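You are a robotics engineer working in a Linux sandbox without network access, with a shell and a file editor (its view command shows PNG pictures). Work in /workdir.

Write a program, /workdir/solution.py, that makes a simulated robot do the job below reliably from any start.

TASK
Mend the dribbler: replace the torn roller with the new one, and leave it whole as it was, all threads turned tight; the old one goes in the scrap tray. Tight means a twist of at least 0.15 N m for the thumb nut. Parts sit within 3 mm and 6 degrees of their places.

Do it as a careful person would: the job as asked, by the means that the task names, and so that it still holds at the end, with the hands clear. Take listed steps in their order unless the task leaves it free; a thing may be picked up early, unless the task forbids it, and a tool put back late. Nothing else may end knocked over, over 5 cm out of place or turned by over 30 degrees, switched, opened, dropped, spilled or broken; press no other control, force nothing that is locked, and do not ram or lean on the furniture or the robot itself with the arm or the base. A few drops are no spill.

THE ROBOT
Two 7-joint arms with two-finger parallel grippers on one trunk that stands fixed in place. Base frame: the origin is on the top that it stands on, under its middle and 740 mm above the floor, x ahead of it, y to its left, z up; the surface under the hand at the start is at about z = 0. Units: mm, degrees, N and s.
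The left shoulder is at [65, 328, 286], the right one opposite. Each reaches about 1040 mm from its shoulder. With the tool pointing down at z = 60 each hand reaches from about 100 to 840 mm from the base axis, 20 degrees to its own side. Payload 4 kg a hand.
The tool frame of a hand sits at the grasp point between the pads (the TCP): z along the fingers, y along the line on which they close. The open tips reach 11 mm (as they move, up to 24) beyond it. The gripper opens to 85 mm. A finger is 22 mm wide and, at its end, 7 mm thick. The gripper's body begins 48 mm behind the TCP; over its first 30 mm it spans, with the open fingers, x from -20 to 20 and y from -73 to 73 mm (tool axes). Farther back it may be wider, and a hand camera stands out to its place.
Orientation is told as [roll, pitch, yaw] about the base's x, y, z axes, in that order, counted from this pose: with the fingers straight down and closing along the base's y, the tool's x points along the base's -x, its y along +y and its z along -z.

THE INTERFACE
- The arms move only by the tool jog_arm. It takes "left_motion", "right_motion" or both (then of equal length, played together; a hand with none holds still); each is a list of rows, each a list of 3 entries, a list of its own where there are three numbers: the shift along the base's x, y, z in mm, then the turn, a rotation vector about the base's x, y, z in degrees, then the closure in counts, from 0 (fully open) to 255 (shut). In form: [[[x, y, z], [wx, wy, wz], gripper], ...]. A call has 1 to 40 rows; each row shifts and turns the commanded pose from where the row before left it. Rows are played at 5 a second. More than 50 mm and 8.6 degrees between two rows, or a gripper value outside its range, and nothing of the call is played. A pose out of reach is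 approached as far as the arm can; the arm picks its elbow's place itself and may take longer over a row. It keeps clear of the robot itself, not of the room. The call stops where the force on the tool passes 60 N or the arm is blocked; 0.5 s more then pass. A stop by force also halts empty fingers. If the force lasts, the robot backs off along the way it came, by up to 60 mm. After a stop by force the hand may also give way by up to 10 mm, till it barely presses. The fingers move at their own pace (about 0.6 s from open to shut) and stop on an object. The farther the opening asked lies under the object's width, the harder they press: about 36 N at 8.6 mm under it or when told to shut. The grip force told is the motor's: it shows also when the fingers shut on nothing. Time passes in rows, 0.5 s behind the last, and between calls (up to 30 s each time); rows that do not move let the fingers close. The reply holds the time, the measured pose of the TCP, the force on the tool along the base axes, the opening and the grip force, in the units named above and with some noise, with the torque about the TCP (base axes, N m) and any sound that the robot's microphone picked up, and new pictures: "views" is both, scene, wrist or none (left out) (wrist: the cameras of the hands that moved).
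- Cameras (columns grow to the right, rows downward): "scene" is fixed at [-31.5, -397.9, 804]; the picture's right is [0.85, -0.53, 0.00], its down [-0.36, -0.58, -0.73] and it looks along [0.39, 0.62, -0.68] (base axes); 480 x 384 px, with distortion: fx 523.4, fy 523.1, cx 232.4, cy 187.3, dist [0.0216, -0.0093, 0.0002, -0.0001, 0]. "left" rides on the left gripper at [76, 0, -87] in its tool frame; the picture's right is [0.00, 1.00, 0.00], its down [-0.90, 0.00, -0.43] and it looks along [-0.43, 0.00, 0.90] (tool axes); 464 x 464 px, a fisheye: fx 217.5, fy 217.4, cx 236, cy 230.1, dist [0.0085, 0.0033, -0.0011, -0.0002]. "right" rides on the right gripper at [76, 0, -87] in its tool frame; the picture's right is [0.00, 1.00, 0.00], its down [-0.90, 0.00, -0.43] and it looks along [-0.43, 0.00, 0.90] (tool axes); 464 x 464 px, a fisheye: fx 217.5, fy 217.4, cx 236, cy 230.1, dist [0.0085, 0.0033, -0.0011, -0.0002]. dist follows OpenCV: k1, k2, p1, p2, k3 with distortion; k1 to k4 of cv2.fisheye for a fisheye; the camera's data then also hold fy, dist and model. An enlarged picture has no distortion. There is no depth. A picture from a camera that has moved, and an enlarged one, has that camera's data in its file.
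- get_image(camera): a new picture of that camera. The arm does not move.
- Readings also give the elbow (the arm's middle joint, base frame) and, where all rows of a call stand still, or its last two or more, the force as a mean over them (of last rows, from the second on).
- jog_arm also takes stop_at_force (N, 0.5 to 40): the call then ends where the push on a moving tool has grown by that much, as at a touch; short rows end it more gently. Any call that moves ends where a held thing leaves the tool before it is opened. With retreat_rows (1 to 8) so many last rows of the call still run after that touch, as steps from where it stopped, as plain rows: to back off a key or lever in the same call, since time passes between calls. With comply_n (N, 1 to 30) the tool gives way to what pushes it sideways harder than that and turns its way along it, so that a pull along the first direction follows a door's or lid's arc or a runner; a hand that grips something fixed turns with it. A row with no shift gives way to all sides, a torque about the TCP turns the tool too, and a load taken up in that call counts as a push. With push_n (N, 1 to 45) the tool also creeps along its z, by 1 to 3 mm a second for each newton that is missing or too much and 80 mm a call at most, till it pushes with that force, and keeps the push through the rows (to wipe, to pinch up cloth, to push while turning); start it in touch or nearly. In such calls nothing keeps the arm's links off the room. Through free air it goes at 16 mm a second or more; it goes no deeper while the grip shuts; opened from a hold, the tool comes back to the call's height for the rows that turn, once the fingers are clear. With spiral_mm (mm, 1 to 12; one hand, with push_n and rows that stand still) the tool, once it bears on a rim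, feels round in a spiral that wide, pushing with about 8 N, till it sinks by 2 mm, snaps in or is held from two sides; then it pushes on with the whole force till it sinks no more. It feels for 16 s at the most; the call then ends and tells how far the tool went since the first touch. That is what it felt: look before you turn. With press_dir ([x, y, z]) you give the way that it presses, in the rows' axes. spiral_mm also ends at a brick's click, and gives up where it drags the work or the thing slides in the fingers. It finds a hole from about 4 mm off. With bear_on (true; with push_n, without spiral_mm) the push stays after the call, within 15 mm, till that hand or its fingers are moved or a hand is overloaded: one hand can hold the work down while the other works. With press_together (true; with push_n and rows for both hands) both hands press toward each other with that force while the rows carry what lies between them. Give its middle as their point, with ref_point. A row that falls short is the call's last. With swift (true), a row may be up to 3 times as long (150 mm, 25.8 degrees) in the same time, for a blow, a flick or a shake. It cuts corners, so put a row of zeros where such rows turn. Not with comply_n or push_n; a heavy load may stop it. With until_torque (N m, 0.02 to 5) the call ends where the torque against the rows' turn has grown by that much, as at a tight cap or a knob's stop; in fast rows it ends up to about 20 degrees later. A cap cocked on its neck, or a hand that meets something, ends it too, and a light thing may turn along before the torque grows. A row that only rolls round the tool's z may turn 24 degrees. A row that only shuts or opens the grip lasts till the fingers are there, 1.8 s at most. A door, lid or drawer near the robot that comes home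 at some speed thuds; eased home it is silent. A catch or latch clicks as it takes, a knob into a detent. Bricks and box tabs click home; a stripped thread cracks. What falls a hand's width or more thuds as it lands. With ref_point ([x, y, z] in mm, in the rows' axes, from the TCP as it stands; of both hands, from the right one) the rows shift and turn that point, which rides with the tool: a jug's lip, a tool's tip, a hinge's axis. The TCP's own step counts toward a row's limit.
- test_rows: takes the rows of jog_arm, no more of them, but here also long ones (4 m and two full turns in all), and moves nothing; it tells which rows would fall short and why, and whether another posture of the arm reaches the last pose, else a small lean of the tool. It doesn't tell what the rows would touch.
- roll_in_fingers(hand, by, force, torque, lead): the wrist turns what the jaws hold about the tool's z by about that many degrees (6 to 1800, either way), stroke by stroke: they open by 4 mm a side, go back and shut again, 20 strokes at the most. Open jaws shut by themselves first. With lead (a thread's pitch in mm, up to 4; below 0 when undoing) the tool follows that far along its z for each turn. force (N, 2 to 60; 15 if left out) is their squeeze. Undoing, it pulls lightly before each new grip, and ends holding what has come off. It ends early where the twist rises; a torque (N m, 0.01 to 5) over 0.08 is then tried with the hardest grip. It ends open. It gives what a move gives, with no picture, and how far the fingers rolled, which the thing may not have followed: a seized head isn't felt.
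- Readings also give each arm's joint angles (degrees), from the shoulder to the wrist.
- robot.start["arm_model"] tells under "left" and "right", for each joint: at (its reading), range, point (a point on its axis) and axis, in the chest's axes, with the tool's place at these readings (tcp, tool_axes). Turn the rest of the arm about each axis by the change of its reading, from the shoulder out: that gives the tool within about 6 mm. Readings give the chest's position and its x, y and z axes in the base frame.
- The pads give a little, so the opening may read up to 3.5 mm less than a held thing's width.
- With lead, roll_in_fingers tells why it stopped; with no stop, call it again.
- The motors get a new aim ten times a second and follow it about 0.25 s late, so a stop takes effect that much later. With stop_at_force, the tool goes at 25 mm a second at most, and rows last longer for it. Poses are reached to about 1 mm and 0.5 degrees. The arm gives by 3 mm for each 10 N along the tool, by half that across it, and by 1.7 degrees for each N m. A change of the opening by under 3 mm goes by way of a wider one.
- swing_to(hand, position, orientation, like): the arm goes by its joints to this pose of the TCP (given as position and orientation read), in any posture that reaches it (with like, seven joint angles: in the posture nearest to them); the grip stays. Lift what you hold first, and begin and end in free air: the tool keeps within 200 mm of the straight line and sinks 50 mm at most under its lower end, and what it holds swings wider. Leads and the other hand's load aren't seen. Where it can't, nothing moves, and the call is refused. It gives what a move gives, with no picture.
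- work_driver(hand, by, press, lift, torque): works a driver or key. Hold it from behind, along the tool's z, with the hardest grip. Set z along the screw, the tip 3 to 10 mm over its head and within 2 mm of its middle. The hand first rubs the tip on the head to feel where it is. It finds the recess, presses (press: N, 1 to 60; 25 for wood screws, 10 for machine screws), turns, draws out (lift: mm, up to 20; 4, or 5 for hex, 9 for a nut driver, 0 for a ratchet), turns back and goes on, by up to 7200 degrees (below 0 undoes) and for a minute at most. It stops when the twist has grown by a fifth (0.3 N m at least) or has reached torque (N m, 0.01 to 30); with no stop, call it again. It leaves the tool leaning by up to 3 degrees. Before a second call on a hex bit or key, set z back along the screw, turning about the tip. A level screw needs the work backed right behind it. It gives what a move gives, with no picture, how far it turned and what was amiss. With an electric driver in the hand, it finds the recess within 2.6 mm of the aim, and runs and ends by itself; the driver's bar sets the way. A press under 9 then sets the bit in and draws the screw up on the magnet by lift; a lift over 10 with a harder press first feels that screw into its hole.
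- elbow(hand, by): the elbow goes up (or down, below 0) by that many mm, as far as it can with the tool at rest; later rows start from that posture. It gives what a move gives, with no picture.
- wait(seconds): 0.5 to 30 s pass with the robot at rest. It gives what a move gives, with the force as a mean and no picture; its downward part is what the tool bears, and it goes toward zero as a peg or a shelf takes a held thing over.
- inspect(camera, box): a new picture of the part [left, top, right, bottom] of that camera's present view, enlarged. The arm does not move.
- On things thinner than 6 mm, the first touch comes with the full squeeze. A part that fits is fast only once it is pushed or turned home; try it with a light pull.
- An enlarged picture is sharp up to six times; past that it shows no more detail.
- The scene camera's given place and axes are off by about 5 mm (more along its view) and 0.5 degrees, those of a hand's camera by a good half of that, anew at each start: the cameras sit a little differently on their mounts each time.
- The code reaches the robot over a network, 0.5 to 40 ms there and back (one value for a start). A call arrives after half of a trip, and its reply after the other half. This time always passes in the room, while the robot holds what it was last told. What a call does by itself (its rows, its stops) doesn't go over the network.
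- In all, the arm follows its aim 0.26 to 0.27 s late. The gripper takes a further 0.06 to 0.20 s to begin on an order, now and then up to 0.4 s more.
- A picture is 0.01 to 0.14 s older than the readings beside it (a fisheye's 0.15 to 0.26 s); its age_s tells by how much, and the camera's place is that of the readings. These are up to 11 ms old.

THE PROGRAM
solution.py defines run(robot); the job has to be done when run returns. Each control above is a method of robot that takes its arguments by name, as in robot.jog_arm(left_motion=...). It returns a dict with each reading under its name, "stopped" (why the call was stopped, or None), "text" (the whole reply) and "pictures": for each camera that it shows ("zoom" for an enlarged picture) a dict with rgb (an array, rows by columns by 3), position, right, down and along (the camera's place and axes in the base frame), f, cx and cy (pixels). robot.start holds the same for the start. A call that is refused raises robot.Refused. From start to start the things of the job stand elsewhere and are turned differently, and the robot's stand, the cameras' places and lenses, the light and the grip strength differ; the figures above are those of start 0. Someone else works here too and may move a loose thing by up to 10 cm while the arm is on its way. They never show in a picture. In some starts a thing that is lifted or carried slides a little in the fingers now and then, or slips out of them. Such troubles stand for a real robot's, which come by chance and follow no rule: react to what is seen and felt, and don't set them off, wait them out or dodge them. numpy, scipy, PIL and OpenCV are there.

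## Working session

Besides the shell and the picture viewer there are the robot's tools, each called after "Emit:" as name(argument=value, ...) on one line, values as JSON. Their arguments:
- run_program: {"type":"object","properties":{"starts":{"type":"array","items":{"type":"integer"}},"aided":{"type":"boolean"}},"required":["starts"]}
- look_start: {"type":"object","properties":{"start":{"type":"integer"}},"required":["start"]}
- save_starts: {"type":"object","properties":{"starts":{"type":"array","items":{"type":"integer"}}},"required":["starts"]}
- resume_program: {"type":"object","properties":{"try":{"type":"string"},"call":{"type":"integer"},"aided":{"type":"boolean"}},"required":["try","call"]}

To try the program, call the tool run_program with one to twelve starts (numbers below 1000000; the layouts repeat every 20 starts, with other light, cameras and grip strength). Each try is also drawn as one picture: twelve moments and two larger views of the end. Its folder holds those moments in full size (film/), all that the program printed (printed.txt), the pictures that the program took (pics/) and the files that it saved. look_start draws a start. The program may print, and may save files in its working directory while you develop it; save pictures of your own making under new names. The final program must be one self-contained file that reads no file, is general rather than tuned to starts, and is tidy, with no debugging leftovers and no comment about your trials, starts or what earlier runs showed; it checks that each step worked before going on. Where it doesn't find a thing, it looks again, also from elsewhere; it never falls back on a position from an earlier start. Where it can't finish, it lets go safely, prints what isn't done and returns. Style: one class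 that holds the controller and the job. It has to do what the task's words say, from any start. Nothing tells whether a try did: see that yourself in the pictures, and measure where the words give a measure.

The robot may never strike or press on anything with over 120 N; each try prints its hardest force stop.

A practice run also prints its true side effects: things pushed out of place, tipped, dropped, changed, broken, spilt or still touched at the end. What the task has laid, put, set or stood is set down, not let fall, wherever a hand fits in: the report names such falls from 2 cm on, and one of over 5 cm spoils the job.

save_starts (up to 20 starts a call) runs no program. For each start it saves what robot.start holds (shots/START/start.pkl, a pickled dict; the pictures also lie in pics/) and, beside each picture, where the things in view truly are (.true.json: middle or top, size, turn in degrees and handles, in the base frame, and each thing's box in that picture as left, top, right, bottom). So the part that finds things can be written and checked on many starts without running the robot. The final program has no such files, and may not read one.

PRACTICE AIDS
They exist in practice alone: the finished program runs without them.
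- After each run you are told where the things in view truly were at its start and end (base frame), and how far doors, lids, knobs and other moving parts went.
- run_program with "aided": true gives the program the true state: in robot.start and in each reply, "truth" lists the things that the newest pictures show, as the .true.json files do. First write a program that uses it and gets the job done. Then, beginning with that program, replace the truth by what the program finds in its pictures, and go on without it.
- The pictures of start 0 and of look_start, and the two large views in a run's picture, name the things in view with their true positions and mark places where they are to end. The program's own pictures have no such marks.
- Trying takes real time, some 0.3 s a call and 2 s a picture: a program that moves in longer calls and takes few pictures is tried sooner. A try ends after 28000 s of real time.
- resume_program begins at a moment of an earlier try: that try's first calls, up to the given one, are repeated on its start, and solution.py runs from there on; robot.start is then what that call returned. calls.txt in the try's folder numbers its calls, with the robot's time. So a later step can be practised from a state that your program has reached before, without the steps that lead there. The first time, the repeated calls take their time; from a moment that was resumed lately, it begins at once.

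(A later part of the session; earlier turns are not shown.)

```bash
cd /workdir && python3 t66.py 050; for r in 201 204 205 209 211; do echo == $r; grep -h -B9 "thumb nut slipped" runs/050_start$r/log.txt | grep "^ *#[0-9]* [0-9]* [0-9]*r\|!!" | sed 's/  */ /g' | cut -c1-230; done
```

```text
050_start201 [ 12. -46.  88.] -> [ 13. -48. 107.] [((12, -46, 67), 0)]
050_start204 [ 12. -46.  87.] -> [ 12. -46. 108.] [((12, -46, 67), 0)]
050_start204 [12. 46. 87.] -> [ 12.  49. 112.] [((12, 46, 67), 0)]
050_start205 [ 12. -46.  88.] -> [ 11. -47. 108.] [((12, -46, 67), 0)]
050_start205 [12. 46. 88.] -> [ 12.  46. 109.] [((12, 46, 67), 0)]
050_start209 [ 12. -46.  92.] -> [-111.  -60.   64.] [((12, -46, 67), 0)]
050_start209 [ 13. -46.  88.] -> [ 11. -43. 109.] [ 22. -48.   0.]
050_start211 [12. 46. 88.] -> [ 13.  46. 108.] [((12, 46, 67), 0)]
== 201
 #62 135 4r [372.0, 54.5, 92.8] [0.2, 0.2, -8.4] F [-0.45, -0.53, -0.3] M [-0.01, 0.0, 0.02] w 23.2 ff 29.9 j7 77.5 ez 517 
 #63 136 1r [371.7, 53.9, 87.6] [0.3, 0.2, -8.4] F [0.0, 2.6, -1.7] M [0.01, 0.0, -0.01] w 23.2 ff 29.8 j7 77.1 ez 517 
 #64 137 1r [371.7, 54.0, 87.6] [0.2, 0.1, -8.4] F [-0.45, 2.31, -2.16] M [0.03, 0.01, -0.07] w 23.2 ff 6.9 j7 77.1 ez 517 
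 #66 139 11r [372.5, 52.5, 107.0] [0.2, 0.1, -8.4] F [0.7, 0.3, -0.3] M [-0.01, 0.0, -0.02] w 20.5 ff 0.0 j7 78.4 ez 528 stopped in row 4 (right hand): the held thing left the tool; the commanded pose is now the measured one
 !! Trying again: the thumb nut slipped out of the fingers.
== 204
 #60 132 4r [371.9, 54.0, 92.4] [0.3, -0.1, -8.5] F [-0.01, 0.13, -0.19] M [0.01, -0.04, 0.01] w 23.4 ff 39.7 j7 78.8 ez 530 
 #61 133 1r [372.0, 54.1, 87.7] [0.2, -0.1, -8.4] F [-0.4, 0.1, 0.6] M [0.0, -0.02, -0.02] w 23.4 ff 40.1 j7 78.6 ez 525 
 #62 134 1r [371.7, 54.2, 87.0] [0.2, 0.0, -8.5] F [-0.58, -0.51, -1.49] M [-0.02, -0.02, 0.0] w 23.4 ff 6.1 j7 78.6 ez 525 
 #64 136 13r [372.2, 54.5, 107.5] [0.7, -0.2, -8.5] F [-0.2, 0.9, -0.2] M [-0.03, -0.03, -0.01] w 21.3 ff 0.1 j7 79.7 ez 539 stopped in row 4 (right hand): the held thing left the tool; the commanded pose is now the measured one
 !! Trying again: the thumb nut slipped out of the fingers.
 #127 276 4r [371.7, 145.9, 92.4] [0.1, 0.3, -3.0] F [0.3, -0.03, -0.21] M [0.03, -0.01, 0.02] w 22.9 ff 40.1 j7 86.8 ez 499 
 #128 277 1r [371.7, 146.0, 87.5] [0.0, 0.2, -3.1] F [1.7, -1.8, -1.5] M [-0.01, -0.03, 0.0] w 22.9 ff 39.6 j7 86.6 ez 494 
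 #129 278 1r [371.6, 146.1, 87.4] [-0.1, 0.1, -2.8] F [1.48, -2.34, -0.1] M [-0.02, 0.01, 0.02] w 22.9 ff 6.8 j7 86.8 ez 496 
 #131 280 15r [371.6, 148.9, 112.4] [0.5, -0.2, -2.8] F [-0.6, 0.5, -1.2] M [-0.01, 0.01, -0.01] w 21.0 ff 0.0 j7 87.6 ez 508 stopped in row 4 (right hand): the held thing left the tool; the commanded pose is now the measured one
 !! Trying again: the thumb nut slipped out of the fingers.
== 205
 #58 130 4r [371.9, 53.9, 93.3] [0.0, 0.3, -8.8] F [-0.31, -0.34, -0.16] M [0.03, -0.01, -0.01] w 23.3 ff 36.3 j7 79.7 ez 532 
 #59 130 1r [371.9, 54.1, 88.0] [0.0, 0.4, -8.8] F [-1.4, -0.6, 1.5] M [-0.03, 0.02, 0.0] w 23.3 ff 36.4 j7 79.5 ez 531 
 #60 132 1r [371.9, 54.1, 88.0] [0.0, 0.4, -8.8] F [-0.61, -0.16, 0.47] M [-0.01, -0.02, -0.01] w 23.3 ff 8.8 j7 79.5 ez 531 
 #62 134 12r [371.0, 53.2, 108.0] [0.2, 0.2, -8.9] F [0.9, -0.2, -0.3] M [0.0, -0.04, 0.04] w 20.1 ff 0.1 j7 80.4 ez 542 stopped in row 4 (right hand): the held thing left the tool; the commanded pose is now the measured one
 !! Trying again: the thumb nut slipped out of the fingers.
 #131 291 4r [371.4, 145.7, 92.5] [0.0, -0.2, -2.9] F [0.03, -0.14, -0.47] M [-0.01, 0.02, -0.02] w 23.3 ff 36.5 j7 84.6 ez 486 
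 #132 292 1r [371.5, 145.8, 87.6] [0.1, 0.0, -2.9] F [-0.1, -0.5, -0.1] M [0.05, 0.08, -0.03] w 23.3 ff 37.0 j7 84.5 ez 483 
 #133 293 1r [371.6, 145.8, 87.6] [0.1, 0.2, -2.9] F [-2.69, -0.51, 0.16] M [-0.01, 0.07, 0.01] w 23.3 ff 9.7 j7 84.7 ez 482 
 #135 295 12r [371.9, 146.1, 108.7] [0.1, 0.1, -3.0] F [-0.4, 0.1, -0.8] M [-0.02, -0.01, 0.03] w 20.3 ff 0.1 j7 85.7 ez 492 stopped in row 4 (right hand): the held thing left the tool; the commanded pose is now the measured one
 !! Trying again: the thumb nut slipped out of the fingers.
== 209
 #62 132 1r [372.1, 54.0, 86.9] [0.1, 0.1, -8.3] F [0.7, -0.2, 0.2] M [-0.02, 0.0, -0.02] w 23.8 ff 26.9 j7 79.9 ez 532 
 #63 133 1r [372.1, 54.0, 86.8] [0.1, 0.1, -8.3] F [-0.11, -0.28, -0.28] M [0.01, 0.01, 0.03] w 23.8 ff 6.8 j7 79.9 ez 532 
 #65 135 12r [371.8, 53.4, 92.1] [-0.1, 0.4, -8.4] F [0.5, -1.6, -2.0] M [0.04, 0.0, 0.0] w 35.4 ff 0.1 j7 80.5 ez 536 stopped in row 3 (right hand): the held thing left the tool; the commanded pose is now the measured one
 #66 137 8r [248.8, 39.9, 63.7] [0.3, -0.2, -8.6] F [0.4, 0.5, -0.3] M [-0.02, -0.04, -0.02] w 21.3 ff 0.1 j7 58.8 ez 558 
 !! Trying again: the thumb nut slipped out of the fingers.
 #83 166 4r [373.1, 54.5, 93.3] [0.1, -0.1, -8.3] F [0.48, -1.19, -1.36] M [-0.03, -0.04, -0.02] w 23.4 ff 27.0 j7 77.8 ez 521 
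 #84 167 1r [373.1, 53.8, 88.4] [-0.1, 0.0, -8.4] F [1.3, -1.5, -1.1] M [-0.07, -0.03, 0.0] w 23.4 ff 27.2 j7 77.5 ez 519 
 #85 168 1r [373.1, 53.9, 88.3] [-0.2, -0.1, -8.4] F [1.76, -2.01, -1.05] M [-0.02, -0.03, -0.02] w 23.4 ff 6.9 j7 77.5 ez 519 
 #87 170 12r [370.9, 56.5, 109.2] [0.5, 0.0, -8.3] F [0.8, 0.2, -0.1] M [-0.01, 0.0, 0.0] w 21.2 ff 0.1 j7 78.5 ez 531 stopped in row 4 (right hand): the held thing left the tool; the commanded pose is now the measured one
 !! Trying again: the thumb nut slipped out of the fingers.
== 211
 #105 247 4r [372.0, 145.5, 92.4] [0.1, 0.2, -3.0] F [-0.22, 0.15, -0.16] M [0.0, -0.01, 0.03] w 23.0 ff 39.9 j7 86.6 ez 497 
 #106 248 1r [371.6, 145.8, 87.6] [0.1, 0.2, -3.0] F [-1.5, 1.1, -0.4] M [0.04, 0.06, 0.0] w 23.0 ff 40.2 j7 86.4 ez 494 
 #107 249 1r [371.6, 145.8, 87.6] [0.1, 0.3, -3.0] F [-1.35, 1.79, 0.03] M [0.02, 0.02, -0.01] w 23.0 ff 10.3 j7 86.5 ez 494 
 #109 251 11r [373.1, 145.5, 108.4] [0.0, 0.0, -3.0] F [-0.4, -0.2, -0.3] M [0.03, 0.04, -0.03] w 20.4 ff 0.1 j7 87.3 ez 503 stopped in row 4 (right hand): the held thing left the tool; the commanded pose is now the measured one
 !! Trying again: the thumb nut slipped out of the fingers.
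```

```bash
cd /workdir && md5sum main.py main_v9.py solution.py && diff main_v9.py main.py; cat build.sh; cat t66.py
```

```text
4465323e3353db92dfdb0be1050c8ea3  main.py
bc7c83ba9ed69b8423cf033a9ec33aa0  main_v9.py
15e29aaf4ecfce025ebdd3bedf936f58  solution.py
96a97
> LIGHT_GRIP = 3.                                 # how far under a carried part's width the fingers are set
576c577
< BRIDGE_ENDWAYS = part('bridge', BRIDGE.outlines, BRIDGE.bounds, width=23, opening=39, room=88)
---
> BRIDGE_ENDWAYS = part('bridge', BRIDGE.outlines, BRIDGE.bounds, width=24, opening=39, room=88)
825c826
<         if self.load and self.reading('gripper_width') < self.load.width - 6:
---
>         if self.load and self.reading('gripper_width') < max(self.load.width - 6, self.opening + 1):
861c862
<         if opening > SHUT:
---
>         if self.load and opening > self.load.width:
864a866,869
>     def ease_grip(self):
>         """Holds the load lightly, so that the fingers do not flick it away if it slips."""
>         self.set_fingers(self.load.width - LIGHT_GRIP)
> 
1135a1141
>             self.ease_grip()
1392c1398
<                 return
---
>                 return self.ease_grip()
1409a1416
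>         self.set_fingers(SHUT)
1511c1518
<         """Carries the load to this height over its seat, and gives the tool pose that seats it."""
---
>         """Carries the load to this height over its seat, grips it firmly and gives the tool pose that seats it."""
1515a1523
>         self.set_fingers(SHUT)
#!/bin/sh
cat main.py dev.py $1 > solution.py
import re, glob, numpy as np, sys, pickle, os
np.set_printoptions(suppress=True, linewidth=200)
num = lambda s: np.array([float(v) for v in re.findall(r'-?\d+\.?\d*(?:e-?\d+)?', s)])
for f in sorted(glob.glob('runs/*/log.txt')):
    if f < 'runs/' + sys.argv[1]: continue
    L = [l for l in open(f).read().split('\n') if ' fit [' not in l]
    d=[num(l) for l in L if l.strip().startswith('dribbler [')]
    if not d or not any('thumb nut slipped' in l for l in L): continue
    try: P=pickle.load(open(f[:-7]+'pics.pkl','rb'))
    except Exception: P=[]
    d=d[0]; a=np.radians(d[5]); M=np.array([[np.cos(a), np.sin(a), 0], [-np.sin(a), np.cos(a), 0], [0, 0, 1]])
    loc=lambda p:M@(np.array(p[:3])-d[:3])
    pos=lambda l:num(l[l.index('[', l.index('}') if '}' in l[:60] else 0):])[:3]
    for i,l in enumerate(L):
        if 'thumb nut slipped' not in l: continue
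        inj=any('INJECT' in x for x in L[i-6:i])
        if inj: continue
        calls=[x for x in L[max(i-25,0):i] if re.match(r'\s*#\d+ \d+ \d+r',x)]
        n=int(num(calls[-1])[0])
        p=loc(pos(calls[-1])); prev=next((loc(pos(x)) for x in calls[::-1] if np.linalg.norm(loc(pos(x))-p)>4),p)
        nuts=lambda s:[(tuple(loc(t['centre']).round().astype(int).tolist()),t.get('tilt')) for t in s['truth'] if 'nut' in t['name']]
        before=[nuts(s) for k,c,s in P if k<n][-1:]; after=[nuts(s) for k,c,s in P if k>n][:1]
        sp=next((loc(num(y)).round() for k,x in enumerate(L[i:i+80]) if '> spot_part' in x for y in [L[i+k+1]] if y.strip().startswith('=')),None)
        print(f[5:-8],prev.round(),'->',p.round(),[x for x in (after or [[]])[0] if x not in (before or [[]])[0]] or sp)
```

```bash
cd /workdir && sed -n 1,420p main_v9.py
```

```text
"""Mend the dribbler: swap the torn roller for the new one and close it up again.

One hand does the work and finds everything with its own camera. Lengths are in mm, angles in
degrees, and poses are 4 x 4 matrices in the base frame.
"""
from contextlib import suppress
from itertools import product
from types import SimpleNamespace

import cv2
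import numpy as np
from numpy.linalg import inv, norm
from scipy import ndimage
from scipy.spatial.transform import Rotation


# ---------------------------------------------------------------- geometry

def turn(vector):
    return Rotation.from_rotvec(vector, degrees=True).as_matrix()


def turn_vector(axes):
    return Rotation.from_matrix(axes).as_rotvec(degrees=True)


def frame(place=(0, 0, 0), axes=np.eye(3)):
    pose = np.eye(4)
    pose[:3, :3], pose[:3, 3] = axes, place
    return pose


def level(x=0., y=0., z=0., yaw=0.):
    return frame((x, y, z), turn([0, 0, yaw]))


def pitched(angle):
    return frame(axes=turn([0, angle, 0]))


def apply(pose, points):
    return np.asarray(points, float) @ pose[:3, :3].T + pose[:3, 3]


def heading(pose):
    """Direction of the pose's x axis about the vertical."""
    return np.degrees(np.arctan2(pose[1, 0], pose[0, 0]))


def wrap(angle):
    return (angle + 180) % 360 - 180


def gap(a, b):
    """Level distance between two poses."""
    return norm(a[:2, 3] - b[:2, 3])


def likeness(a, b):
    """One for equal poses, fading as they differ."""
    return np.exp(-norm(a[:3, 3] - b[:3, 3]) / 30 - norm(turn_vector(a[:3, :3].T @ b[:3, :3])) / 30)


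def nudged(pose, change, axes=np.eye(3)):
    """The pose shifted by change[:3] and turned in place by change[3:], both along the axes."""
    return frame(pose[:3, 3] + axes @ change[:3], turn(axes @ change[3:]) @ pose[:3, :3])


def unrolled(pose, up):
    """The pose turned about its own x axis till its z axis is as near to up as it gets."""
    side = np.cross(up, pose[:3, 0])
    side /= norm(side)
    return frame(pose[:3, 3], np.column_stack([pose[:3, 0], side, np.cross(pose[:3, 0], side)]))


def box(x0, x1, y0, y1, z0, z1):
    return np.array([[x, y, z] for x in (x0, x1) for y in (y0, y1) for z in (z0, z1)], float)


def solid(corners):
    """Points all through a box."""
    spans = [np.linspace(low, high, int((high - low) / 6) + 2) for low, high in zip(corners.min(0), corners.max(0))]
    return np.stack(np.meshgrid(*spans), -1).reshape(-1, 3)


def ring(radius, z):
    angle = np.radians(np.arange(0, 360, 12))
    return np.column_stack([radius * np.cos(angle), radius * np.sin(angle), np.full(len(angle), z)])


# ---------------------------------------------------------------- the hand and the dribbler

DOWN = frame(axes=np.diag([-1., 1., -1.]))      # the tool with its fingers straight down
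UP = np.array([0., 0., 1.])
STILL = [0., 0., 0.]
SHUT, WIDE = 0., 85.
UPPER_ARM, FOREARM, WRIST = 421., 314., 309.    # the last from the wrist's middle to the TCP
TIP = 23.3                                      # how far the fingertips reach beyond the TCP
NUT_OPENING = 31.                               # round a nut on its stud; any wider meets the bridge's block
LEANS = (-40., 60.)                             # how far the hand can pitch near the table; camera up is positive
SWING = 120.                                    # a stroke at a nut takes the wrist this far either way


def tool_yaw(tool):
    return np.degrees(np.arctan2(-tool[0, 1], tool[1, 1]))


def righted(tool):
    """The tool pose as it is or, if it leans far, with the fingers straight down."""
    return tool if tool[2, 2] < -.8 else level(*tool[:3, 3], tool_yaw(tool)) @ DOWN


def between(start, goal, step=35., spin=0.):
    """Tool poses straight from start to goal, turning about the vertical the way that is nearest to `spin`."""
    yaw = tool_yaw(start), tool_yaw(goal)
    lean = [turn_vector((level(yaw=-y) @ pose @ DOWN)[:3, :3]) for y, pose in zip(yaw, (start, goal))]
    spin += wrap(yaw[1] - yaw[0] - spin)
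    shift = goal[:3, 3] - start[:3, 3]
    count = int(max(1, np.ceil(norm(shift) / step), np.ceil(np.hypot(spin, norm(lean[1] - lean[0])) / 8)))
    return [level(*start[:3, 3] + shift * t, yaw[0] + spin * t)
            @ frame(axes=turn(lean[0] + (lean[1] - lean[0]) * t)) @ DOWN for t in np.linspace(0, 1, count + 1)]


def finger_points(opening, side, back):
    """Points in one finger and its links, in the tool frame, up to `back` behind the TCP."""
    behind = np.arange(-TIP, back, 3.2)
    knots = [-TIP, -17.2, -17, 25, 48, 75]
    half = np.interp(behind, knots, [11, 11, 11, 14, 20, 38])
    thick = np.interp(behind, knots, [7.5, 7.5, 13.5, 32, 50, 54])
    return np.array([[x * w, side * (opening / 2 + y * t), -z]
                     for z, w, t in zip(behind, half, thick)
                     for x in np.linspace(-1, 1, 7) for y in np.linspace(0, 1, 5)])


def hand_points(opening):
    camera_body = [[x, y, -68] for x in range(20, 101, 8) for y in range(-24, 25, 8)]
    wrist = [ring(np.interp(back, [105, 135], [42, 80]), -back) for back in (*range(65, 180, 10), *range(190, 400, 25))]
    return np.vstack([finger_points(opening, 1, 75), finger_points(opening, -1, 75), camera_body, *wrist])


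# The dribbler's frame lies on the table under the bridge's middle, with x towards the studs.
PLATE = box(-55, 45, -80, 80, 0, 8)
CHEEKS = [box(-25, 24, 40, 52, 0, 46), box(-25, 24, -52, -40, 0, 46)]
STUDS = [box(9, 15, 43, 49, 0, 68), box(9, 15, -49, -43, 0, 68)]
DRIVE = [box(-5, 11, -28, 13, 0, 32), box(-9, 15, -38, -24, 0, 36)]
BODY = [PLATE, *CHEEKS, *STUDS, *DRIVE]
COVER = [box(-23, 23, -54, 54, 0, 55), box(-13, 10, -15, 15, 0, 71),       # the bridge in its place
         ring(12, 69) + [12, -46, 0], ring(12, 69) + [12, 46, 0]]           # and the nuts on it
ROLLER_SEAT = level(-11, 0, 40, -90)            # a roller's x axis points to its gear
BRIDGE_SEAT = level(z=46)
NUT_SEATS = [level(12, -46, 55), level(12, 46, 55)]
THREAD_RISE = 5.                                # a nut's height over its seat where the thread begins
STROKE_RISE = .8 * SWING / 180                  # from the thread's pitch
TIGHT = 0.23                                    # N m, with a margin over the 0.15 asked for
RUBBER = (-36.5, 30.5)                          # the ends of the rubber along a roller
TRAY = np.vstack([box(-80, 80, -40, 40, 0, 30), box(-69.6, 69.6, -50, 50, 0, 30)])      # its corners are cut
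LEAFLET_SLOPE, LEAFLET_DEPTH = 265 / 193, 200.


# ---------------------------------------------------------------- colours

def chroma(rgb, tint=(0., 0.)):
    """Red and blue against green, as logarithms counted from the table's tint, and lightness."""
    logs = np.log(np.asarray(rgb, np.float32) + 8)
    return SimpleNamespace(r=logs[..., 0] - logs[..., 1] - tint[0],
                           b=logs[..., 2] - logs[..., 1] - tint[1], light=logs.max(-1), green=logs[..., 1])


def table_tint(picture):
    c = chroma(picture['rgb'][60:250, 100:360])
    table = (c.r < -.04) & (c.b < -.12) & (c.light > 4)
    return np.median(c.r[table]), np.median(c.b[table])


def ramp(value, low, high):
    return np.clip((value - low) / (high - low), 0, 1)


def not_table(c):
    return ramp(np.hypot(c.r, c.b), .04, .24)


def glare(c):
    """How far a warm colour is too bright for the camera, so that it shows less red than it has."""
    return ramp(c.light, 5.5, 5.55) * ramp(c.r, .02, .07)


def warm(c):
    return np.maximum(ramp(c.r, .05, .32), glare(c))


def wooden(c):
    return (warm(c) > .55) & (c.r < .65) & (c.b > -.4) & (c.b < .1 * glare(c))


def pale(c):
    return (abs(c.r - .23) < .15) & (abs(c.b - .2) < .2)


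def blue(c):
    return ramp(c.b - c.r, 0, .6)


def red(c):
    return ramp(c.r, .6, 1) * ramp(c.b, -.4, -.15)


def orange(c):
    vivid = ramp(c.light + .6 * ramp(c.r, .7, .9), 3.9, 4.6)
    return ramp(c.r, .38, .72) * ramp(-c.b, .15, .45) * ramp(c.r + .5 * c.b, .05, .3) * vivid


def glaring_orange(c):
    return np.maximum(orange(c), glare(c) * ramp(-c.b, .28, .45))


def gleaming_orange(c):
    return glaring_orange(c) + .55 * warm(c) * ramp(c.light, 3.9, 4.6)


def brass(c):
    return ramp(-c.b, .3, .55) * ramp(c.r + .5 * c.b, .3, .15)


def gleaming_brass(c):
    white = ramp(c.green, 5.3, 5.48) * not_table(c) * ramp(c.r, .45, .33)
    bluish = ramp(c.green, 4.75, 4.95) * ramp(c.light, 5.1, 5.3) * ramp(c.b - c.r, .1, .35)
    return np.maximum(brass(c), np.maximum(white, bluish))


def grey(c):
    return ramp(np.hypot(c.r - .3, c.b - .07), .27, .12) * ramp(c.light, 5.35, 5.15)


def gleaming_black(c):
    return np.maximum(grey(c), ramp(c.light, 4.9, 4.6) * ramp(c.r, -.05, .1) * ramp(c.b - c.r, .5, .3))


def dark(c):
    return -(c.light + c.b) / .5


# ---------------------------------------------------------------- pictures

def camera(picture, pose, tint):
    return SimpleNamespace(
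        rgb=picture['rgb'].astype(np.float32), pose=pose, tint=tint, hidden=None,
        f=np.array([picture['f'], picture.get('fy', picture['f'])]),
        centre=np.array([picture['cx'], picture['cy']]),
        dist=picture['dist'] if picture.get('model') == 'fisheye' else None)


def given_pose(picture):
    axes = np.column_stack([picture[name] for name in ('right', 'down', 'along')])
    return frame(picture['position'], Rotation.from_matrix(axes).as_matrix())


def project(cam, points):
    q = (np.asarray(points, float) - cam.pose[:3, 3]) @ cam.pose[:3, :3]
    if cam.dist is None:
        return q[..., :2] / np.maximum(q[..., 2:], 1) * cam.f + cam.centre
    radius = np.hypot(q[..., 0], q[..., 1]) + 1e-9
    angle = np.arctan2(radius, q[..., 2])
    bent = angle * np.polyval([*cam.dist[::-1], 1], angle ** 2)
    return q[..., :2] * (bent / radius)[..., None] * cam.f + cam.centre


def sample(image, px):
    px = np.asarray(px, np.float32)
    return cv2.remap(image, px[..., 0], px[..., 1], cv2.INTER_LINEAR)


def colours(cam, points):
    """The chroma that the picture shows at a list of points."""
    return chroma(sample(cam.rgb, project(cam, points)[None])[0], cam.tint)


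def visible(cam, px):
    return sample(cam.hidden, px) + (sample(np.ones_like(cam.hidden), px) == 0) == 0


def fill_hull(mask, px):
    cv2.fillConvexPoly(mask, cv2.convexHull(np.round(px).astype(np.int32)), 1)
    return mask


# ---------------------------------------------------------------- fitting outlines

def outline(rim, colour, keep=lambda points, pose: True):
    """rim(camera, pose) gives a thing's border, inside which it has this colour; keep picks the parts to trust."""
    return SimpleNamespace(rim=rim, colour=colour, keep=keep)


def convex_rim(corners):
    def rim(cam, pose):
        px = project(cam, apply(pose, corners)).astype(np.float32)
        return corners[cv2.convexHull(px, returnPoints=False).ravel()]
    return rim


def rubber_rim(cam, pose):
    """The border of a roller's rubber as the camera sees it; the gear hides one end face."""
    eye = apply(inv(pose), cam.pose[:3, 3])
    half = np.arccos(9 / max(np.hypot(eye[1], eye[2]), 10))
    plain_end = 2 * np.pi - half if eye[0] < RUBBER[0] else -half
    angle = np.arctan2(eye[2], eye[1]) + np.r_[np.linspace(-half, half, 16), np.linspace(half, plain_end, 16)]
    return np.column_stack([np.repeat(RUBBER[::-1], 16), 9 * np.cos(angle), 9 * np.sin(angle)])


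def bore_rim(cam, pose):
    """The mouth of a nut's bore that faces the camera."""
    return ring(2.9, 14 if apply(inv(pose), cam.pose[:3, 3])[2] > 7 else 0)


def bridge_rim(cam, pose):
    """The border of the bridge's deck and, if it is seen from below, of its feet."""
    from_below = apply(inv(pose), cam.pose[:3, 3])[2] < 9
    return convex_rim(box(-22.9, 22.9, -53.9, 53.9, 0 if from_below else 6, 9))(cam, pose)


def solid_on_bridge(points, pose):
    y, z = abs(points[:, 1]), points[:, 2]
    return (z > 8.9) | np.where(z < 5.9, y > 38, y < 32)


def clear_on_nut(points, pose):
    """Of a nut that lies flat only the upper face, since its side mirrors what is round it."""
    z, upright = points[:, 2], pose[2, 2]
    return (z - 9) * np.sign(upright) > 4.9 if abs(upright) > .7 else abs(z - 2) > 1.9


def rubber_outlines(sides, ends):
    """The sides and the ends of a roller's rubber, by their colours."""
    return [outline(rubber_rim, sides, lambda p, _: (p[:, 0] > RUBBER[0]) & (p[:, 0] < RUBBER[1])),
            outline(rubber_rim, ends, lambda p, _: (p[:, 0] <= RUBBER[0]) | (p[:, 0] >= RUBBER[1]))]


PLATE_OUTLINE = outline(convex_rim(PLATE), warm)
BRIDGE_OUTLINE = outline(bridge_rim, blue, solid_on_bridge)
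TRAY_OUTLINE = outline(convex_rim(TRAY), red)
NUT_OUTLINE = outline(convex_rim(np.vstack([ring(6.9, 0), ring(11.6, 4), ring(11.6, 14)])),
                      gleaming_brass, clear_on_nut)
BORE_OUTLINE = outline(bore_rim, dark)


def trace(cam, pose, shape, reach):
    """Seeks the outline's edge within `reach` pixels of where the pose puts it.

    Gives the points of the outline that were matched, their normals and matches in the picture,
    and how many points were in view.
    """
    rim = shape.rim(cam, pose)
    px = project(cam, apply(pose, rim))
    side = np.roll(px, -1, 0) - px
    length = norm(side, axis=1)
    ends = np.cumsum(length)
    along = np.linspace(0, ends[-1], 2 * int(np.clip(ends[-1] / 3, 8, 900)) + 1)[1::2]
    k = np.searchsorted(ends, along)
    points = rim[k] + (np.roll(rim, -1, 0) - rim)[k] * (1 - (ends[k] - along) / length[k])[:, None]
    outward = np.sign(np.sum(px[:, 0] * side[:, 1] - px[:, 1] * side[:, 0]))
    normals = outward * side[k, ::-1] * [1, -1] / length[k, None]
    px = project(cam, apply(pose, points))

    offsets = np.arange(-reach - 3, reach + 3.1, .5)
    rays = px[:, None] + normals[:, None] * offsets[:, None]
    rgb = sample(cam.rgb, rays)
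    score = shape.colour(chroma(rgb, cam.tint))
    fall = score[:, 4:-6] - score[:, 6:-4] + .5 * (score[:, :-10] - score[:, 10:])
    best = np.argmax(fall[:, 1:-1] - .1 * abs(offsets[6:-6]) / reach, 1) + 6
    window = np.arange(len(px))[:, None], best[:, None] + np.arange(-6, 7)
    rgb, score = rgb[window], score[window]
    inner, outer = rgb[:, :2].mean(1), rgb[:, -2:].mean(1)
    contrast = np.maximum(np.sum((inner - outer) ** 2, 1), 1)
    share = np.einsum('nkc,nc->nk', rgb[:, 2:-2] - outer[:, None], inner - outer) / contrast[:, None]
    matches = px + normals * (offsets[best] - 2.25 + .5 * np.clip(share, 0, 1).sum(1))[:, None]

    shown = visible(cam, px[None])[0] & shape.keep(points, pose)
    good = shown & visible(cam, rays[window]).all(1) & (score[:, :2].mean(1) - score[:, -2:].mean(1) > .45)
    return points[good], normals[good], matches[good], shown.sum()


def fit(scene, spread, reaches=(24, 12, 6, 3)):
    """Finds the numbers x that lay scene(x), a list of (camera, pose, outline), on the pictures.

    spread tells how far each number may be from zero. Also gives the share of the edges that fit.
    """
    x, stiffness = np.zeros(len(spread)), 1 / np.square(spread)
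    for reach in reaches:
        traced = [trace(*item, reach) for item in scene(x)]

        def misses(trial):
            return np.concatenate([np.sum((project(cam, apply(pose, points)) - matches) * normals, 1)
                                   for (cam, pose, _), (points, normals, matches, _) in zip(scene(trial), traced)])

        for scale in (reach, reach / 2, reach / 4, reach / 4):
            miss = misses(x)
            slope = np.column_stack([(misses(x + step) - miss) * 100 for step in np.eye(len(x)) / 100])
            weighted = slope.T / (1 + (miss / scale) ** 2)
            x = x - np.linalg.solve(weighted @ slope + np.diag(stiffness), weighted @ miss + stiffness * x)
    return x, np.sum(abs(misses(x)) < 2) / max(sum(item[3] for item in traced), 20)


def fit_pose(cams, guess, outlines, spread, axes=np.eye(3), reaches=(32, 16, 8, 4, 3)):
    def scene(change):
        pose = nudged(guess, change, axes)
        return [(cam, pose, shape) for cam in cams for shape in outlines]

    change, quality = fit(scene, spread, reaches)
    return nudged(guess, change, axes), quality


def best_fit(cams, guess, outlines, spread, axes=np.eye(3)):
    """The best of three fits that begin at different places along the part's x axis."""
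    fits = [fit_pose(cams, guess @ level(shift), outlines, spread, axes) for shift in (0, -7, 7)]
    return max(fits, key=lambda found: found[1] - gap(found[0], guess) / 400)


def facing_side(cam, roller, places):
    """For each of these places along a roller, points across the side that faces the camera."""
    eye = apply(inv(roller), cam.pose[:3, 3])
```

```bash
cd /workdir && sed -n 420,820p main.py
```

```text
    """For each of these places along a roller, points across the side that faces the camera."""
    eye = apply(inv(roller), cam.pose[:3, 3])
    angle = np.arctan2(eye[2], eye[1]) + np.linspace(-1, 1, 15)
    return apply(roller, [[[x, 8.5 * np.cos(a), 8.5 * np.sin(a)] for a in angle] for x in places])


def gear_ahead(cam, roller):
    """How much more brass there is at the end of the rubber to which the x axis points than at the other."""
    beyond = np.arange(9)
    ahead, behind = (colours(cam, np.vstack(facing_side(cam, roller, places)))
                     for places in (RUBBER[1] + beyond, RUBBER[0] - beyond))
    return brass(ahead).mean() - brass(behind).mean()


def slid_to_ends(cams, roller):
    """The roller's pose, slid along its axis till the colour is even up to the rubber's ends and changes there."""
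    shifts = np.arange(-15, 15.1, .5)
    merit = -abs(shifts)
    for cam, (end, outward) in product(cams, zip(RUBBER, (-1, 1))):
        px = [project(cam, facing_side(cam, roller, end + shifts + outward * beyond)) for beyond in (-7, -4, -1, 1)]
        steps = np.minimum(norm(np.diff([sample(cam.rgb, p) for p in px], axis=0), axis=-1), 50)
        merit += np.sum((steps[2] - steps[:2].max(0)) * visible(cam, px[0]) * visible(cam, px[-1]), 1)
    return roller @ level(shifts[merit.argmax()])


def holes_ahead(cam, bridge, x):
    """Whether the blue is broken, by holes or nuts, on the side to which the x axis points."""
    spots = np.vstack([ring(r, 9) + [x, y, 0] for r in (.7, 1.8) for y in (-46, 46)])
    ahead, behind = (colours(cam, apply(bridge, spots * [side, 1, 1])) for side in (1, -1))
    return np.mean(blue(ahead) * np.exp(ahead.light)) < np.mean(blue(behind) * np.exp(behind.light))


def block_shown(cams, bridge):
    """How far the pictures are black where the bridge's block should be, or blue where its deck hides it."""
    block, agreement = solid(box(-7, 7, -10, 10, 14, 22)), []
    for cam in cams:
        eye = apply(inv(bridge), cam.pose[:3, 3])
        crossing = block[:, 0] + (eye[0] - block[:, 0]) * (block[:, 2] - 9) / np.maximum(block[:, 2] - eye[2], 1)
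        c = colours(cam, apply(bridge, block))
        agreement.append(np.where((eye[2] < 9) & (abs(crossing) < 23), blue(c), gleaming_black(c)))
    return np.mean(agreement)


# ---------------------------------------------------------------- the table from above

CELL = 2.
GRID = np.stack(np.meshgrid(np.arange(0, 820, CELL), np.arange(-850, 850, CELL), [0.], indexing='ij'), -1)[:, :, 0]


def cells(points):
    index = np.round((points[..., :2] - GRID[0, 0, :2]) / CELL).astype(int)
    return tuple(np.clip(index[..., k], 0, GRID.shape[k] - 1) for k in (0, 1))


def away(pose):
    """Each cell's level distance from the pose."""
    return norm(GRID[..., :2] - pose[:2, 3], axis=-1)


def peak(score):
    return GRID[np.unravel_index(score.argmax(), score.shape)]


def footprint(points):
    return fill_hull(np.zeros(GRID.shape[:2], np.uint8), np.column_stack(cells(points)[::-1])) > 0


def shadow(view, points):
    """The cells that a convex thing covers in a view from above, with a small rim."""
    dropped = view.eye + (points - view.eye) * (view.eye[2] / (view.eye[2] - points[:, 2:]))
    return ndimage.binary_dilation(footprint(dropped), iterations=2)


def from_above(cam, laden=False):
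    """Lays a fisheye picture on the table, and tells what stands on the table from what does not."""
    px = project(cam, GRID)
    off = px - cam.centre
    seen = (off[..., 1] < 20) & (norm(off, axis=-1) < 238) & (abs(off) < 224).all(-1)
    if laden:
        seen &= (off[..., 1] < -75) | (abs(off[..., 0]) > 115)
    c = chroma(sample(cam.rgb, px), cam.tint)
    bare = seen & (not_table(c) < .5) & (c.light > 3.4)
    labels, _ = ndimage.label(ndimage.binary_opening(seen & (bare | ~pale(c))))
    mostly_table = np.flatnonzero(np.bincount(labels[bare & (labels > 0)], minlength=1) > 1500)
    table = ndimage.binary_fill_holes(np.isin(labels, mostly_table))
    return SimpleNamespace(cam=cam, eye=cam.pose[:3, 3], c=c, seen=seen, table=table, bare=bare & table)


def patches(view, mask, z, lengths, widths):
    """The level poses, x along the length, of the patches of this size on the table, taken to be at height z."""
    found, mask = [], mask & view.seen & view.table
    for border in cv2.findContours(mask.astype(np.uint8), cv2.RETR_LIST, cv2.CHAIN_APPROX_NONE)[0]:
        spots = view.eye + (GRID[border[:, 0, 1], border[:, 0, 0]] - view.eye) * (1 - z / view.eye[2])
        (x, y), (length, width), yaw = cv2.minAreaRect(spots[:, :2].astype(np.float32))
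        if length < width:
            length, width, yaw = width, length, yaw + 90
        outer = cv2.contourArea(border, oriented=True) < 0
        if outer and lengths[0] < length + CELL < lengths[1] and widths[0] < width + CELL < widths[1]:
            found.append(level(x, y, z, yaw))
    return found


def spot_dribbler(view):
    """The dribbler is a blue bar on a wooden plate with table round it, unlike its printed likeness."""
    for bar in patches(view, blue(view.c) > .6, 55, (88, 125), (36, 62)):
        pose = level(*bar[:2, 3], 0, heading(bar) + 90)
        if not holes_ahead(view.cam, pose @ BRIDGE_SEAT, 15):
            pose = pose @ level(yaw=180)
        plate = footprint(apply(pose, PLATE))
        around = footprint(apply(pose, box(-80, 70, -105, 105, 0, 0))) & ~plate
        if wooden(view.c)[plate].mean() > .2 and view.bare[around].mean() > .3:
            return pose
    return None


def spot_tray(view):
    return next((p @ level(z=-25) for p in patches(view, red(view.c) > .5, 25, (140, 190), (82, 128))), None)


def is_empty(cam, tray):
    floor = apply(tray, [[x, y, 12] for x in range(-30, 31, 4) for y in range(-38, 39, 2)])
    return red(colours(cam, floor)).mean() > .9


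def spot_leaflet(view, near):
    """The footprint of the leaning leaflet, from the longest straight border of the table nearby."""
    border = GRID[view.table & ndimage.binary_dilation(view.seen & ~view.table)][:, :2] - near[:2, 3]
    close = border[norm(border, axis=1) < 300]
    votes = np.array([np.histogram(close @ level(yaw=yaw)[:2, 0], np.arange(40, 305, 5))[0] for yaw in range(360)])
    yaw, depth = np.unravel_index(votes.argmax(), votes.shape)
    if votes.max() < 35:
        return None
    pose = level(*near[:2, 3], 0, yaw) @ level(42.5 + 5 * depth)
    local = apply(inv(pose), np.column_stack([border + near[:2, 3], np.zeros(len(border))]))
    along = np.sort(local[abs(local[:, 0]) < 6, 1])
    run = max(np.split(along, np.flatnonzero(np.diff(along) > 110) + 1), key=len)
    return SimpleNamespace(pose=pose, span=(run[0] - 6, run[-1] + 6))


# ---------------------------------------------------------------- the loose parts

def part(name, outlines, bounds, **measures):
    """A kind of part, or a way of holding one.

    Its measures are: width, between the pads; opening, of the fingers that take it; room, the bare
    table that it needs round it; and, for a roller or nut, hold, the TCP's height over its origin.
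    """
    return SimpleNamespace(name=name, outlines=outlines, bounds=bounds, **measures)


ROLLER = dict(bounds=box(-53, 53, -9, 9, -9, 9), width=18, opening=32, hold=17, room=78)
NEW_ROLLER = part('new roller', rubber_outlines(gleaming_orange, orange), **ROLLER)
TORN_ROLLER = part('torn roller', rubber_outlines(grey, grey), **ROLLER)
NUT = part('thumb nut', [NUT_OUTLINE, BORE_OUTLINE], box(-12, 12, -12, 12, 0, 14),
           width=24, opening=36, hold=27.5, room=55)
BRIDGE = part('bridge', [BRIDGE_OUTLINE], np.vstack([box(-23, 23, -54, 54, 0, 9), box(-13, 10, -15, 15, 9, 25)]),
              width=30, opening=46, room=88)
BRIDGE_ENDWAYS = part('bridge', BRIDGE.outlines, BRIDGE.bounds, width=24, opening=39, room=88)
BRIDGE_BY_FOOT = part('bridge', BRIDGE.outlines, BRIDGE.bounds, width=16, opening=28, room=88)
BRIDGE_REVERSED = level(z=12) @ pitched(180)        # the same deck with the block on its other side
ROLLER_REVERSED = level(sum(RUBBER), 0, 0, 180)     # the same rubber with the gear at its other end
NUT_REVERSED = level(z=18) @ pitched(180)           # the same knurl with the boss on its other side
NUT_ON_RIM = level(z=12) @ pitched(90) @ level(z=-9)


def grey_bars(view):
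    """The merits and level poses of the bars that look like the torn roller: grey, of its size, brass at an end."""
    c, shade = view.c, view.c.light - np.median(view.c.light[view.bare])
    rubber = ramp(np.hypot(c.r - .32, c.b - .04), .1, .05) * ramp(shade, -.8, -.55) * ramp(shade, .4, .25) * view.seen
    bar = np.zeros((61, 61), np.float32)
    bar[16:45, 28:33], bar[16:45, [21, 22, 38, 39]], bar[[2, 3, 4, 56, 57, 58], 28:33] = 1 / 145, -.6 / 116, -.7 / 30
    yaws = np.arange(0, 180, 7.5)
    scores = np.array([cv2.filter2D(rubber.astype(np.float32), -1, ndimage.rotate(bar, yaw, reshape=False, order=1))
                       for yaw in yaws])
    score, found = scores.max(0) * ndimage.maximum_filter(view.table, 41), []
    end, flank = solid(box(24, 48, -8, 8, 0, 0)), solid(box(-30, 30, 18, 30, 0, 0))
    while score.max() > .5:
        spot = peak(score)
        pose = level(*view.eye + (spot - view.eye) * (1 - 9 / view.eye[2]), yaws[scores[(..., *cells(spot))].argmax()])
        gear, paper = (max(colour(colours(view.cam, apply(pose, side * points))).mean() for side in (1, -1))
                       for colour, points in ((brass, end), (pale, flank)))
        found.append((score.max() + 6 * min(gear, .04) - .3 * paper, pose))
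        score[away(frame(spot)) < 45] = 0
    return found


def sightings(view, item):
    """How well and where the view shows something like this part, if it lay on the table."""
    c = view.c
    if item is TORN_ROLLER:
        return [(merit, p @ level(-np.mean(RUBBER))) for merit, p in grey_bars(view)]
    if item is NEW_ROLLER:
        return [(1, p @ level(-np.mean(RUBBER))) for colour in (orange, glaring_orange)
                for p in patches(view, colour(c) > .5, 9, (48, 95), (9, 30))]
    if item is BRIDGE:
        return [(1, p @ level(z=-9, yaw=90)) for p in patches(view, blue(c) > .6, 9, (88, 145), (12, 72))]
    masks = ~view.bare, ndimage.binary_closing(brass(c) > .5)
    return [(1, p @ level(z=-9)) for mask in masks for p in patches(view, mask, 9, (19, 42), (11, 38))
            if gleaming_brass(colours(view.cam, apply(p, ring(5, 0)))).mean() > .25]


def guesses_from(eye, item, sighting):
    """The poses that a part may have, the likeliest first, if it was sighted so from this eye."""
    sight = eye - sighting[:3, 3]
    poses = [level(*sight * rise / sight[2]) @ sighting for rise in (0, 14, 30, 46, 60)]
    if item is NUT:
        return poses + [pose @ level(yaw=yaw) @ NUT_ON_RIM for pose in poses[:2] for yaw in range(0, 180, 30)]
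    slopes = [frame(axes=turn(axis * angle)) for axis in np.eye(3)[int(item is not BRIDGE):2] for angle in (35, -35)]
    on_edge = [poses[1] @ pitched(angle) for angle in (125, -125) if item is BRIDGE]
    return poses + on_edge + [pose @ slope for pose in poses[1:4:2] for slope in slopes]


def fit_part(cams, item, guess):
    """The pose of a part that lies near the guess in all these pictures, and how well it fits."""
    spread = [8, 8, 6, .5, .5, 15] if item is NUT else [8, 8, 6, 5, 5, 8]
    pose, quality = best_fit(cams, guess, item.outlines, spread)
    if item is NUT:
        fits = [fit_pose(cams, pose @ way_up, item.outlines, spread) for way_up in (np.eye(4), NUT_REVERSED)]
        pose, quality = max(fits, key=lambda found: found[1])
    if item is BRIDGE:
        if block_shown(cams, pose) < .5:
            pose, quality = fit_pose(cams, pose @ BRIDGE_REVERSED, item.outlines, spread)
        quality *= min(block_shown(cams, pose) + .1, 1)
        if not holes_ahead(cams[-1], pose, 12):
            pose = pose @ level(yaw=180)
    if item in (NEW_ROLLER, TORN_ROLLER):
        pose, quality = fit_pose(cams, pose, item.outlines[:1], spread, reaches=(20, 12, 6, 3))
        pose = slid_to_ends(cams, unrolled(pose, UP))
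        if sum(gear_ahead(cam, pose) for cam in cams) < 0:
            pose = pose @ ROLLER_REVERSED
    return pose, quality


def bridge_grasps(item, pose):
    """The bridge is taken by its block, from above or, if it stands on its edge, from the side; else by a foot."""
    if item is BRIDGE:
        tips = [(0, level(z=11.7))] + [(0, level(-1.5, 0, 23.5) @ pitched(side)) for side in (90, -90)]
    elif item is BRIDGE_ENDWAYS:
        tips = [(15, level(-1.5, 0, 11 + abs(lean) / 5, 90) @ pitched(lean)) for lean in (12, -12, 22, -22, 32, -32)]
    else:
        tips = [(35, level(0, foot, 4.7 - abs(lean) / 6) @ pitched(180 + lean))
                for foot in (46, -46) for lean in (0, 25, -25, 50, -50)]
    poses = [(cost, pose @ tip @ level(z=TIP, yaw=yaw) @ DOWN) for cost, tip in tips for yaw in (0, 180)]
    return [(cost + 60 * (1 + grasp[2, 2]), grasp) for cost, grasp in poses if grasp[2, 2] < -.4]


def grasps(item, pose):
    """The tool poses in which a part that lies so can be taken, each with a cost.

    A nut or bridge that has toppled is taken with the hand leaning, so that leaning the other way rights it.
    """
    if item.name == BRIDGE.name:
        return bridge_grasps(item, pose)
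    if item is not NUT:
        return [(abs(shift) / 5 + 2 * (abs(shift) > 9) + abs(lean) / 6 + rise,
                 pose @ frame((shift, 0, 0), turn([lean, 0, 0])) @ level(z=item.hold + rise, yaw=yaw) @ DOWN)
                for shift in (0, 7, -7, 15, -15, 23, -23) for lean in (0, 8, -8, 16, -16, 26, -26)
                for rise in (0, 2.5) for yaw in (0, 180)]
    middle, (x, y, z) = apply(pose, [0, 0, 9]), pose[:3, 2]
    yaws = range(0, 360, 15) if abs(z) > .9 else [np.degrees(np.arctan2(-y, -x)) + yaw for yaw in (0, 180)]
    leans = [(0, 0)] if z > .9 else [(0, -25), (8, -12), (16, 0)]
    inset = level(-6, 0, -21.5) if z < -.9 else level(z=9 - item.hold)
    shifts = (0, 6, -6) if abs(z) > .9 else (0, 6, -6, 11, -11)
    poses = [(cost + shift ** 2 / 12, level(*middle, yaw) @ pitched(lean) @ DOWN @ level(shift) @ inset)
             for yaw in yaws for cost, lean in leans for shift in shifts]
    return [(cost + 18 * (grasp[:3, 0] @ pose[:3, 2] < -.6), grasp) for cost, grasp in poses]


def crowding(heights, inland):
    """A function that tells how near a set of points comes to what stands on the table, or may stand beyond it."""
    heights = np.where(inland > 0, heights, 500).astype(np.float32)
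    widened = [cv2.dilate(heights, cv2.getStructuringElement(cv2.MORPH_ELLIPSE, (size, size))) for size in (7, 5, 3, 1)]

    def cost(points):
        where = cells(points)
        hits = np.array([np.sum(points[:, 2] < wide[where] + .8) for wide in widened])
        return (hits > 0) @ [1, 2, 6, 25] + hits[-1] / 5
    return cost


def required(found, name):
    if found is None:
        raise LookupError(f'the {name} is not to be seen')
    return found


class DribblerMender:
    """Moves the arms and does the job.

    A LookupError means that a part is not where it should be, and the step is tried again;
    a RuntimeError ends the job.
    """

    def __init__(self, robot):
        self.robot = robot
        self.reply = robot.start
        self.hand = self.worker = self.helper = None
        self.aim = self.opening = None          # what the moving hand was last told
        self.mounts, self.aside = {}, {}        # for each hand, its camera's pose on it and where it waits
        self.load = self.held = None            # the part in the hand, and its pose in the tool frame
        self.slack = 0.                         # how much lower the part may hang, if that pose is in doubt
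        self.dribbler = self.leaflet = self.view = None
        self.clutter = np.full(GRID.shape[:2], 32.)
        self.covered = True                     # whether the bridge is on
        self.roller_out = False                 # whether the torn roller has left its seat
        self.studs = [SimpleNamespace(seat=None, has_nut=True) for _ in NUT_SEATS]
        self.bad_places, self.false_leads, self.failed_grasps = [], [], []

    # ------------------------------------------------------------ readings and motion

    def reading(self, name):
        return self.reply[f'{self.hand}_{name}']

    def tool(self):
        axes = Rotation.from_euler('xyz', self.reading('orientation'), degrees=True).as_matrix()
        return frame(self.reading('position'), axes) @ DOWN

    def use(self, hand):
        """Makes this hand the one that moves and looks."""
        self.hand, self.opening = hand, WIDE
        self.aim = self.tool()
        self.mounts.setdefault(hand, inv(self.aim) @ given_pose(self.robot.start['pictures'][hand]))

    def shoulder(self, hand=None):
        joint = self.robot.start['arm_model'][hand or self.hand]['point'][1]
        return level(*(np.array(self.robot.start['chest position']) + joint))

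    def bearing(self, pose):
        x, y = pose[:2, 3] - self.shoulder()[:2, 3]
        return np.degrees(np.arctan2(y, x))

    def posture(self, goal):
        """The wrist's distance from the shoulder, its bend and its roll at the goal, with the elbow at its highest."""
        line = apply(goal, [0, 0, -WRIST]) - self.shoulder()[:3, 3]
        span = norm(line)
        drop = np.arccos(np.clip((span ** 2 + FOREARM ** 2 - UPPER_ARM ** 2) / (2 * span * FOREARM), -1, 1))
        slope = max(np.arcsin(line[2] / span) - drop, -1.5)
        outward = np.r_[line[:2] / norm(line[:2]), 0]
        x, y, z = (outward * np.cos(slope) + UP * np.sin(slope)) @ goal[:3, :3]
        bend = np.arctan2((outward * np.sin(slope) - UP * np.cos(slope)) @ goal[:3, 2], z)
        return SimpleNamespace(span=span, bend=np.degrees(bend), roll=np.degrees(np.arctan2(y, x)))

    def last_joint(self):
        """The last joint's angle, counted anticlockwise from above for either arm."""
        arm = self.robot.start['arm_model'][self.hand]
        return -np.sign(np.dot(arm['axis'][6], arm['tool_axes'][2])) * self.reading('joint angles')[6]

    def wrist(self, goal=None):
        """The last joint's angle, now or at the goal, if the elbow were at its highest.

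        It is zero where the tool's x axis points away from the shoulder.
        """
        joint = self.last_joint()
        now = joint + wrap(self.posture(self.aim).roll - joint)
        if goal is None:
            return now
        then = self.posture(goal).roll
        return then + 360 * np.sign(now) if abs(then) > 172 and then * now < 0 else then

    def upright(self, place, wrist):
        """The tool pointing down at this place, with the last joint at this angle."""
        return level(*place, self.bearing(frame(place)) + wrist - 180) @ DOWN

    def stretch(self, goal):
        """A cost that grows as the goal takes the arm too far out or in, or the wrist too straight or bent."""
        arm = self.posture(goal)
        return (max(arm.span - 705, 255 - arm.span, 0) + max(arm.bend - 105, 15 - arm.bend, 0)) / 5

    def strain(self, goal):
        """The stretch, and costs for taking the last joint far or towards its stops, and the wrist near the chest."""
        wrist, near_chest = self.wrist(goal), max(160 - apply(goal, [0, 0, -WRIST])[0], 0)
        return self.stretch(goal) + max(abs(wrist) - 140, 0) / 20 + abs(wrist - self.wrist()) / 250 + near_chest / 10

    def row(self, shift=STILL, spin=STILL):
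        counts = int(np.clip(round((WIDE - self.opening) * 3), 0, 255))
        return [[float(v) for v in shift], [float(v) for v in spin], counts]

    def way_to(self, goal, step=35.):
        return between(self.aim, goal, step)

    def roomy_way_to(self, goal, step):
        """Poses that turn the way the wrist has room for, and never while the tool leans far."""
        start, end = righted(self.aim), righted(goal)
        wrist = self.wrist() + wrap(self.posture(start).roll - self.wrist())
        way = between(start, end, step, self.wrist(end) - wrist + wrap(self.bearing(end) - self.bearing(start)))
        if start is not self.aim:
            way = between(self.aim, start) + way[1:]
        return way if end is goal else way + between(end, goal)[1:]

    def rows_along(self, way):
        return [self.row(b[:3, 3] - a[:3, 3], turn_vector(b[:3, :3] @ a[:3, :3].T)) for a, b in zip(way, way[1:])]

    def rolling(self, angle):
        count = int(np.ceil(abs(angle) / 20.01))
        return [self.row(spin=UP * angle / count) for _ in range(count)]

    def play(self, rows, **options):
        """Plays the rows and keeps track of the commanded pose. Tells whether they were stopped."""
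        for first in range(0, len(rows), 40):
            batch = rows[first:first + 40]
            self.reply = self.robot.jog_arm(**{f'{self.hand}_motion': batch}, **options)
```

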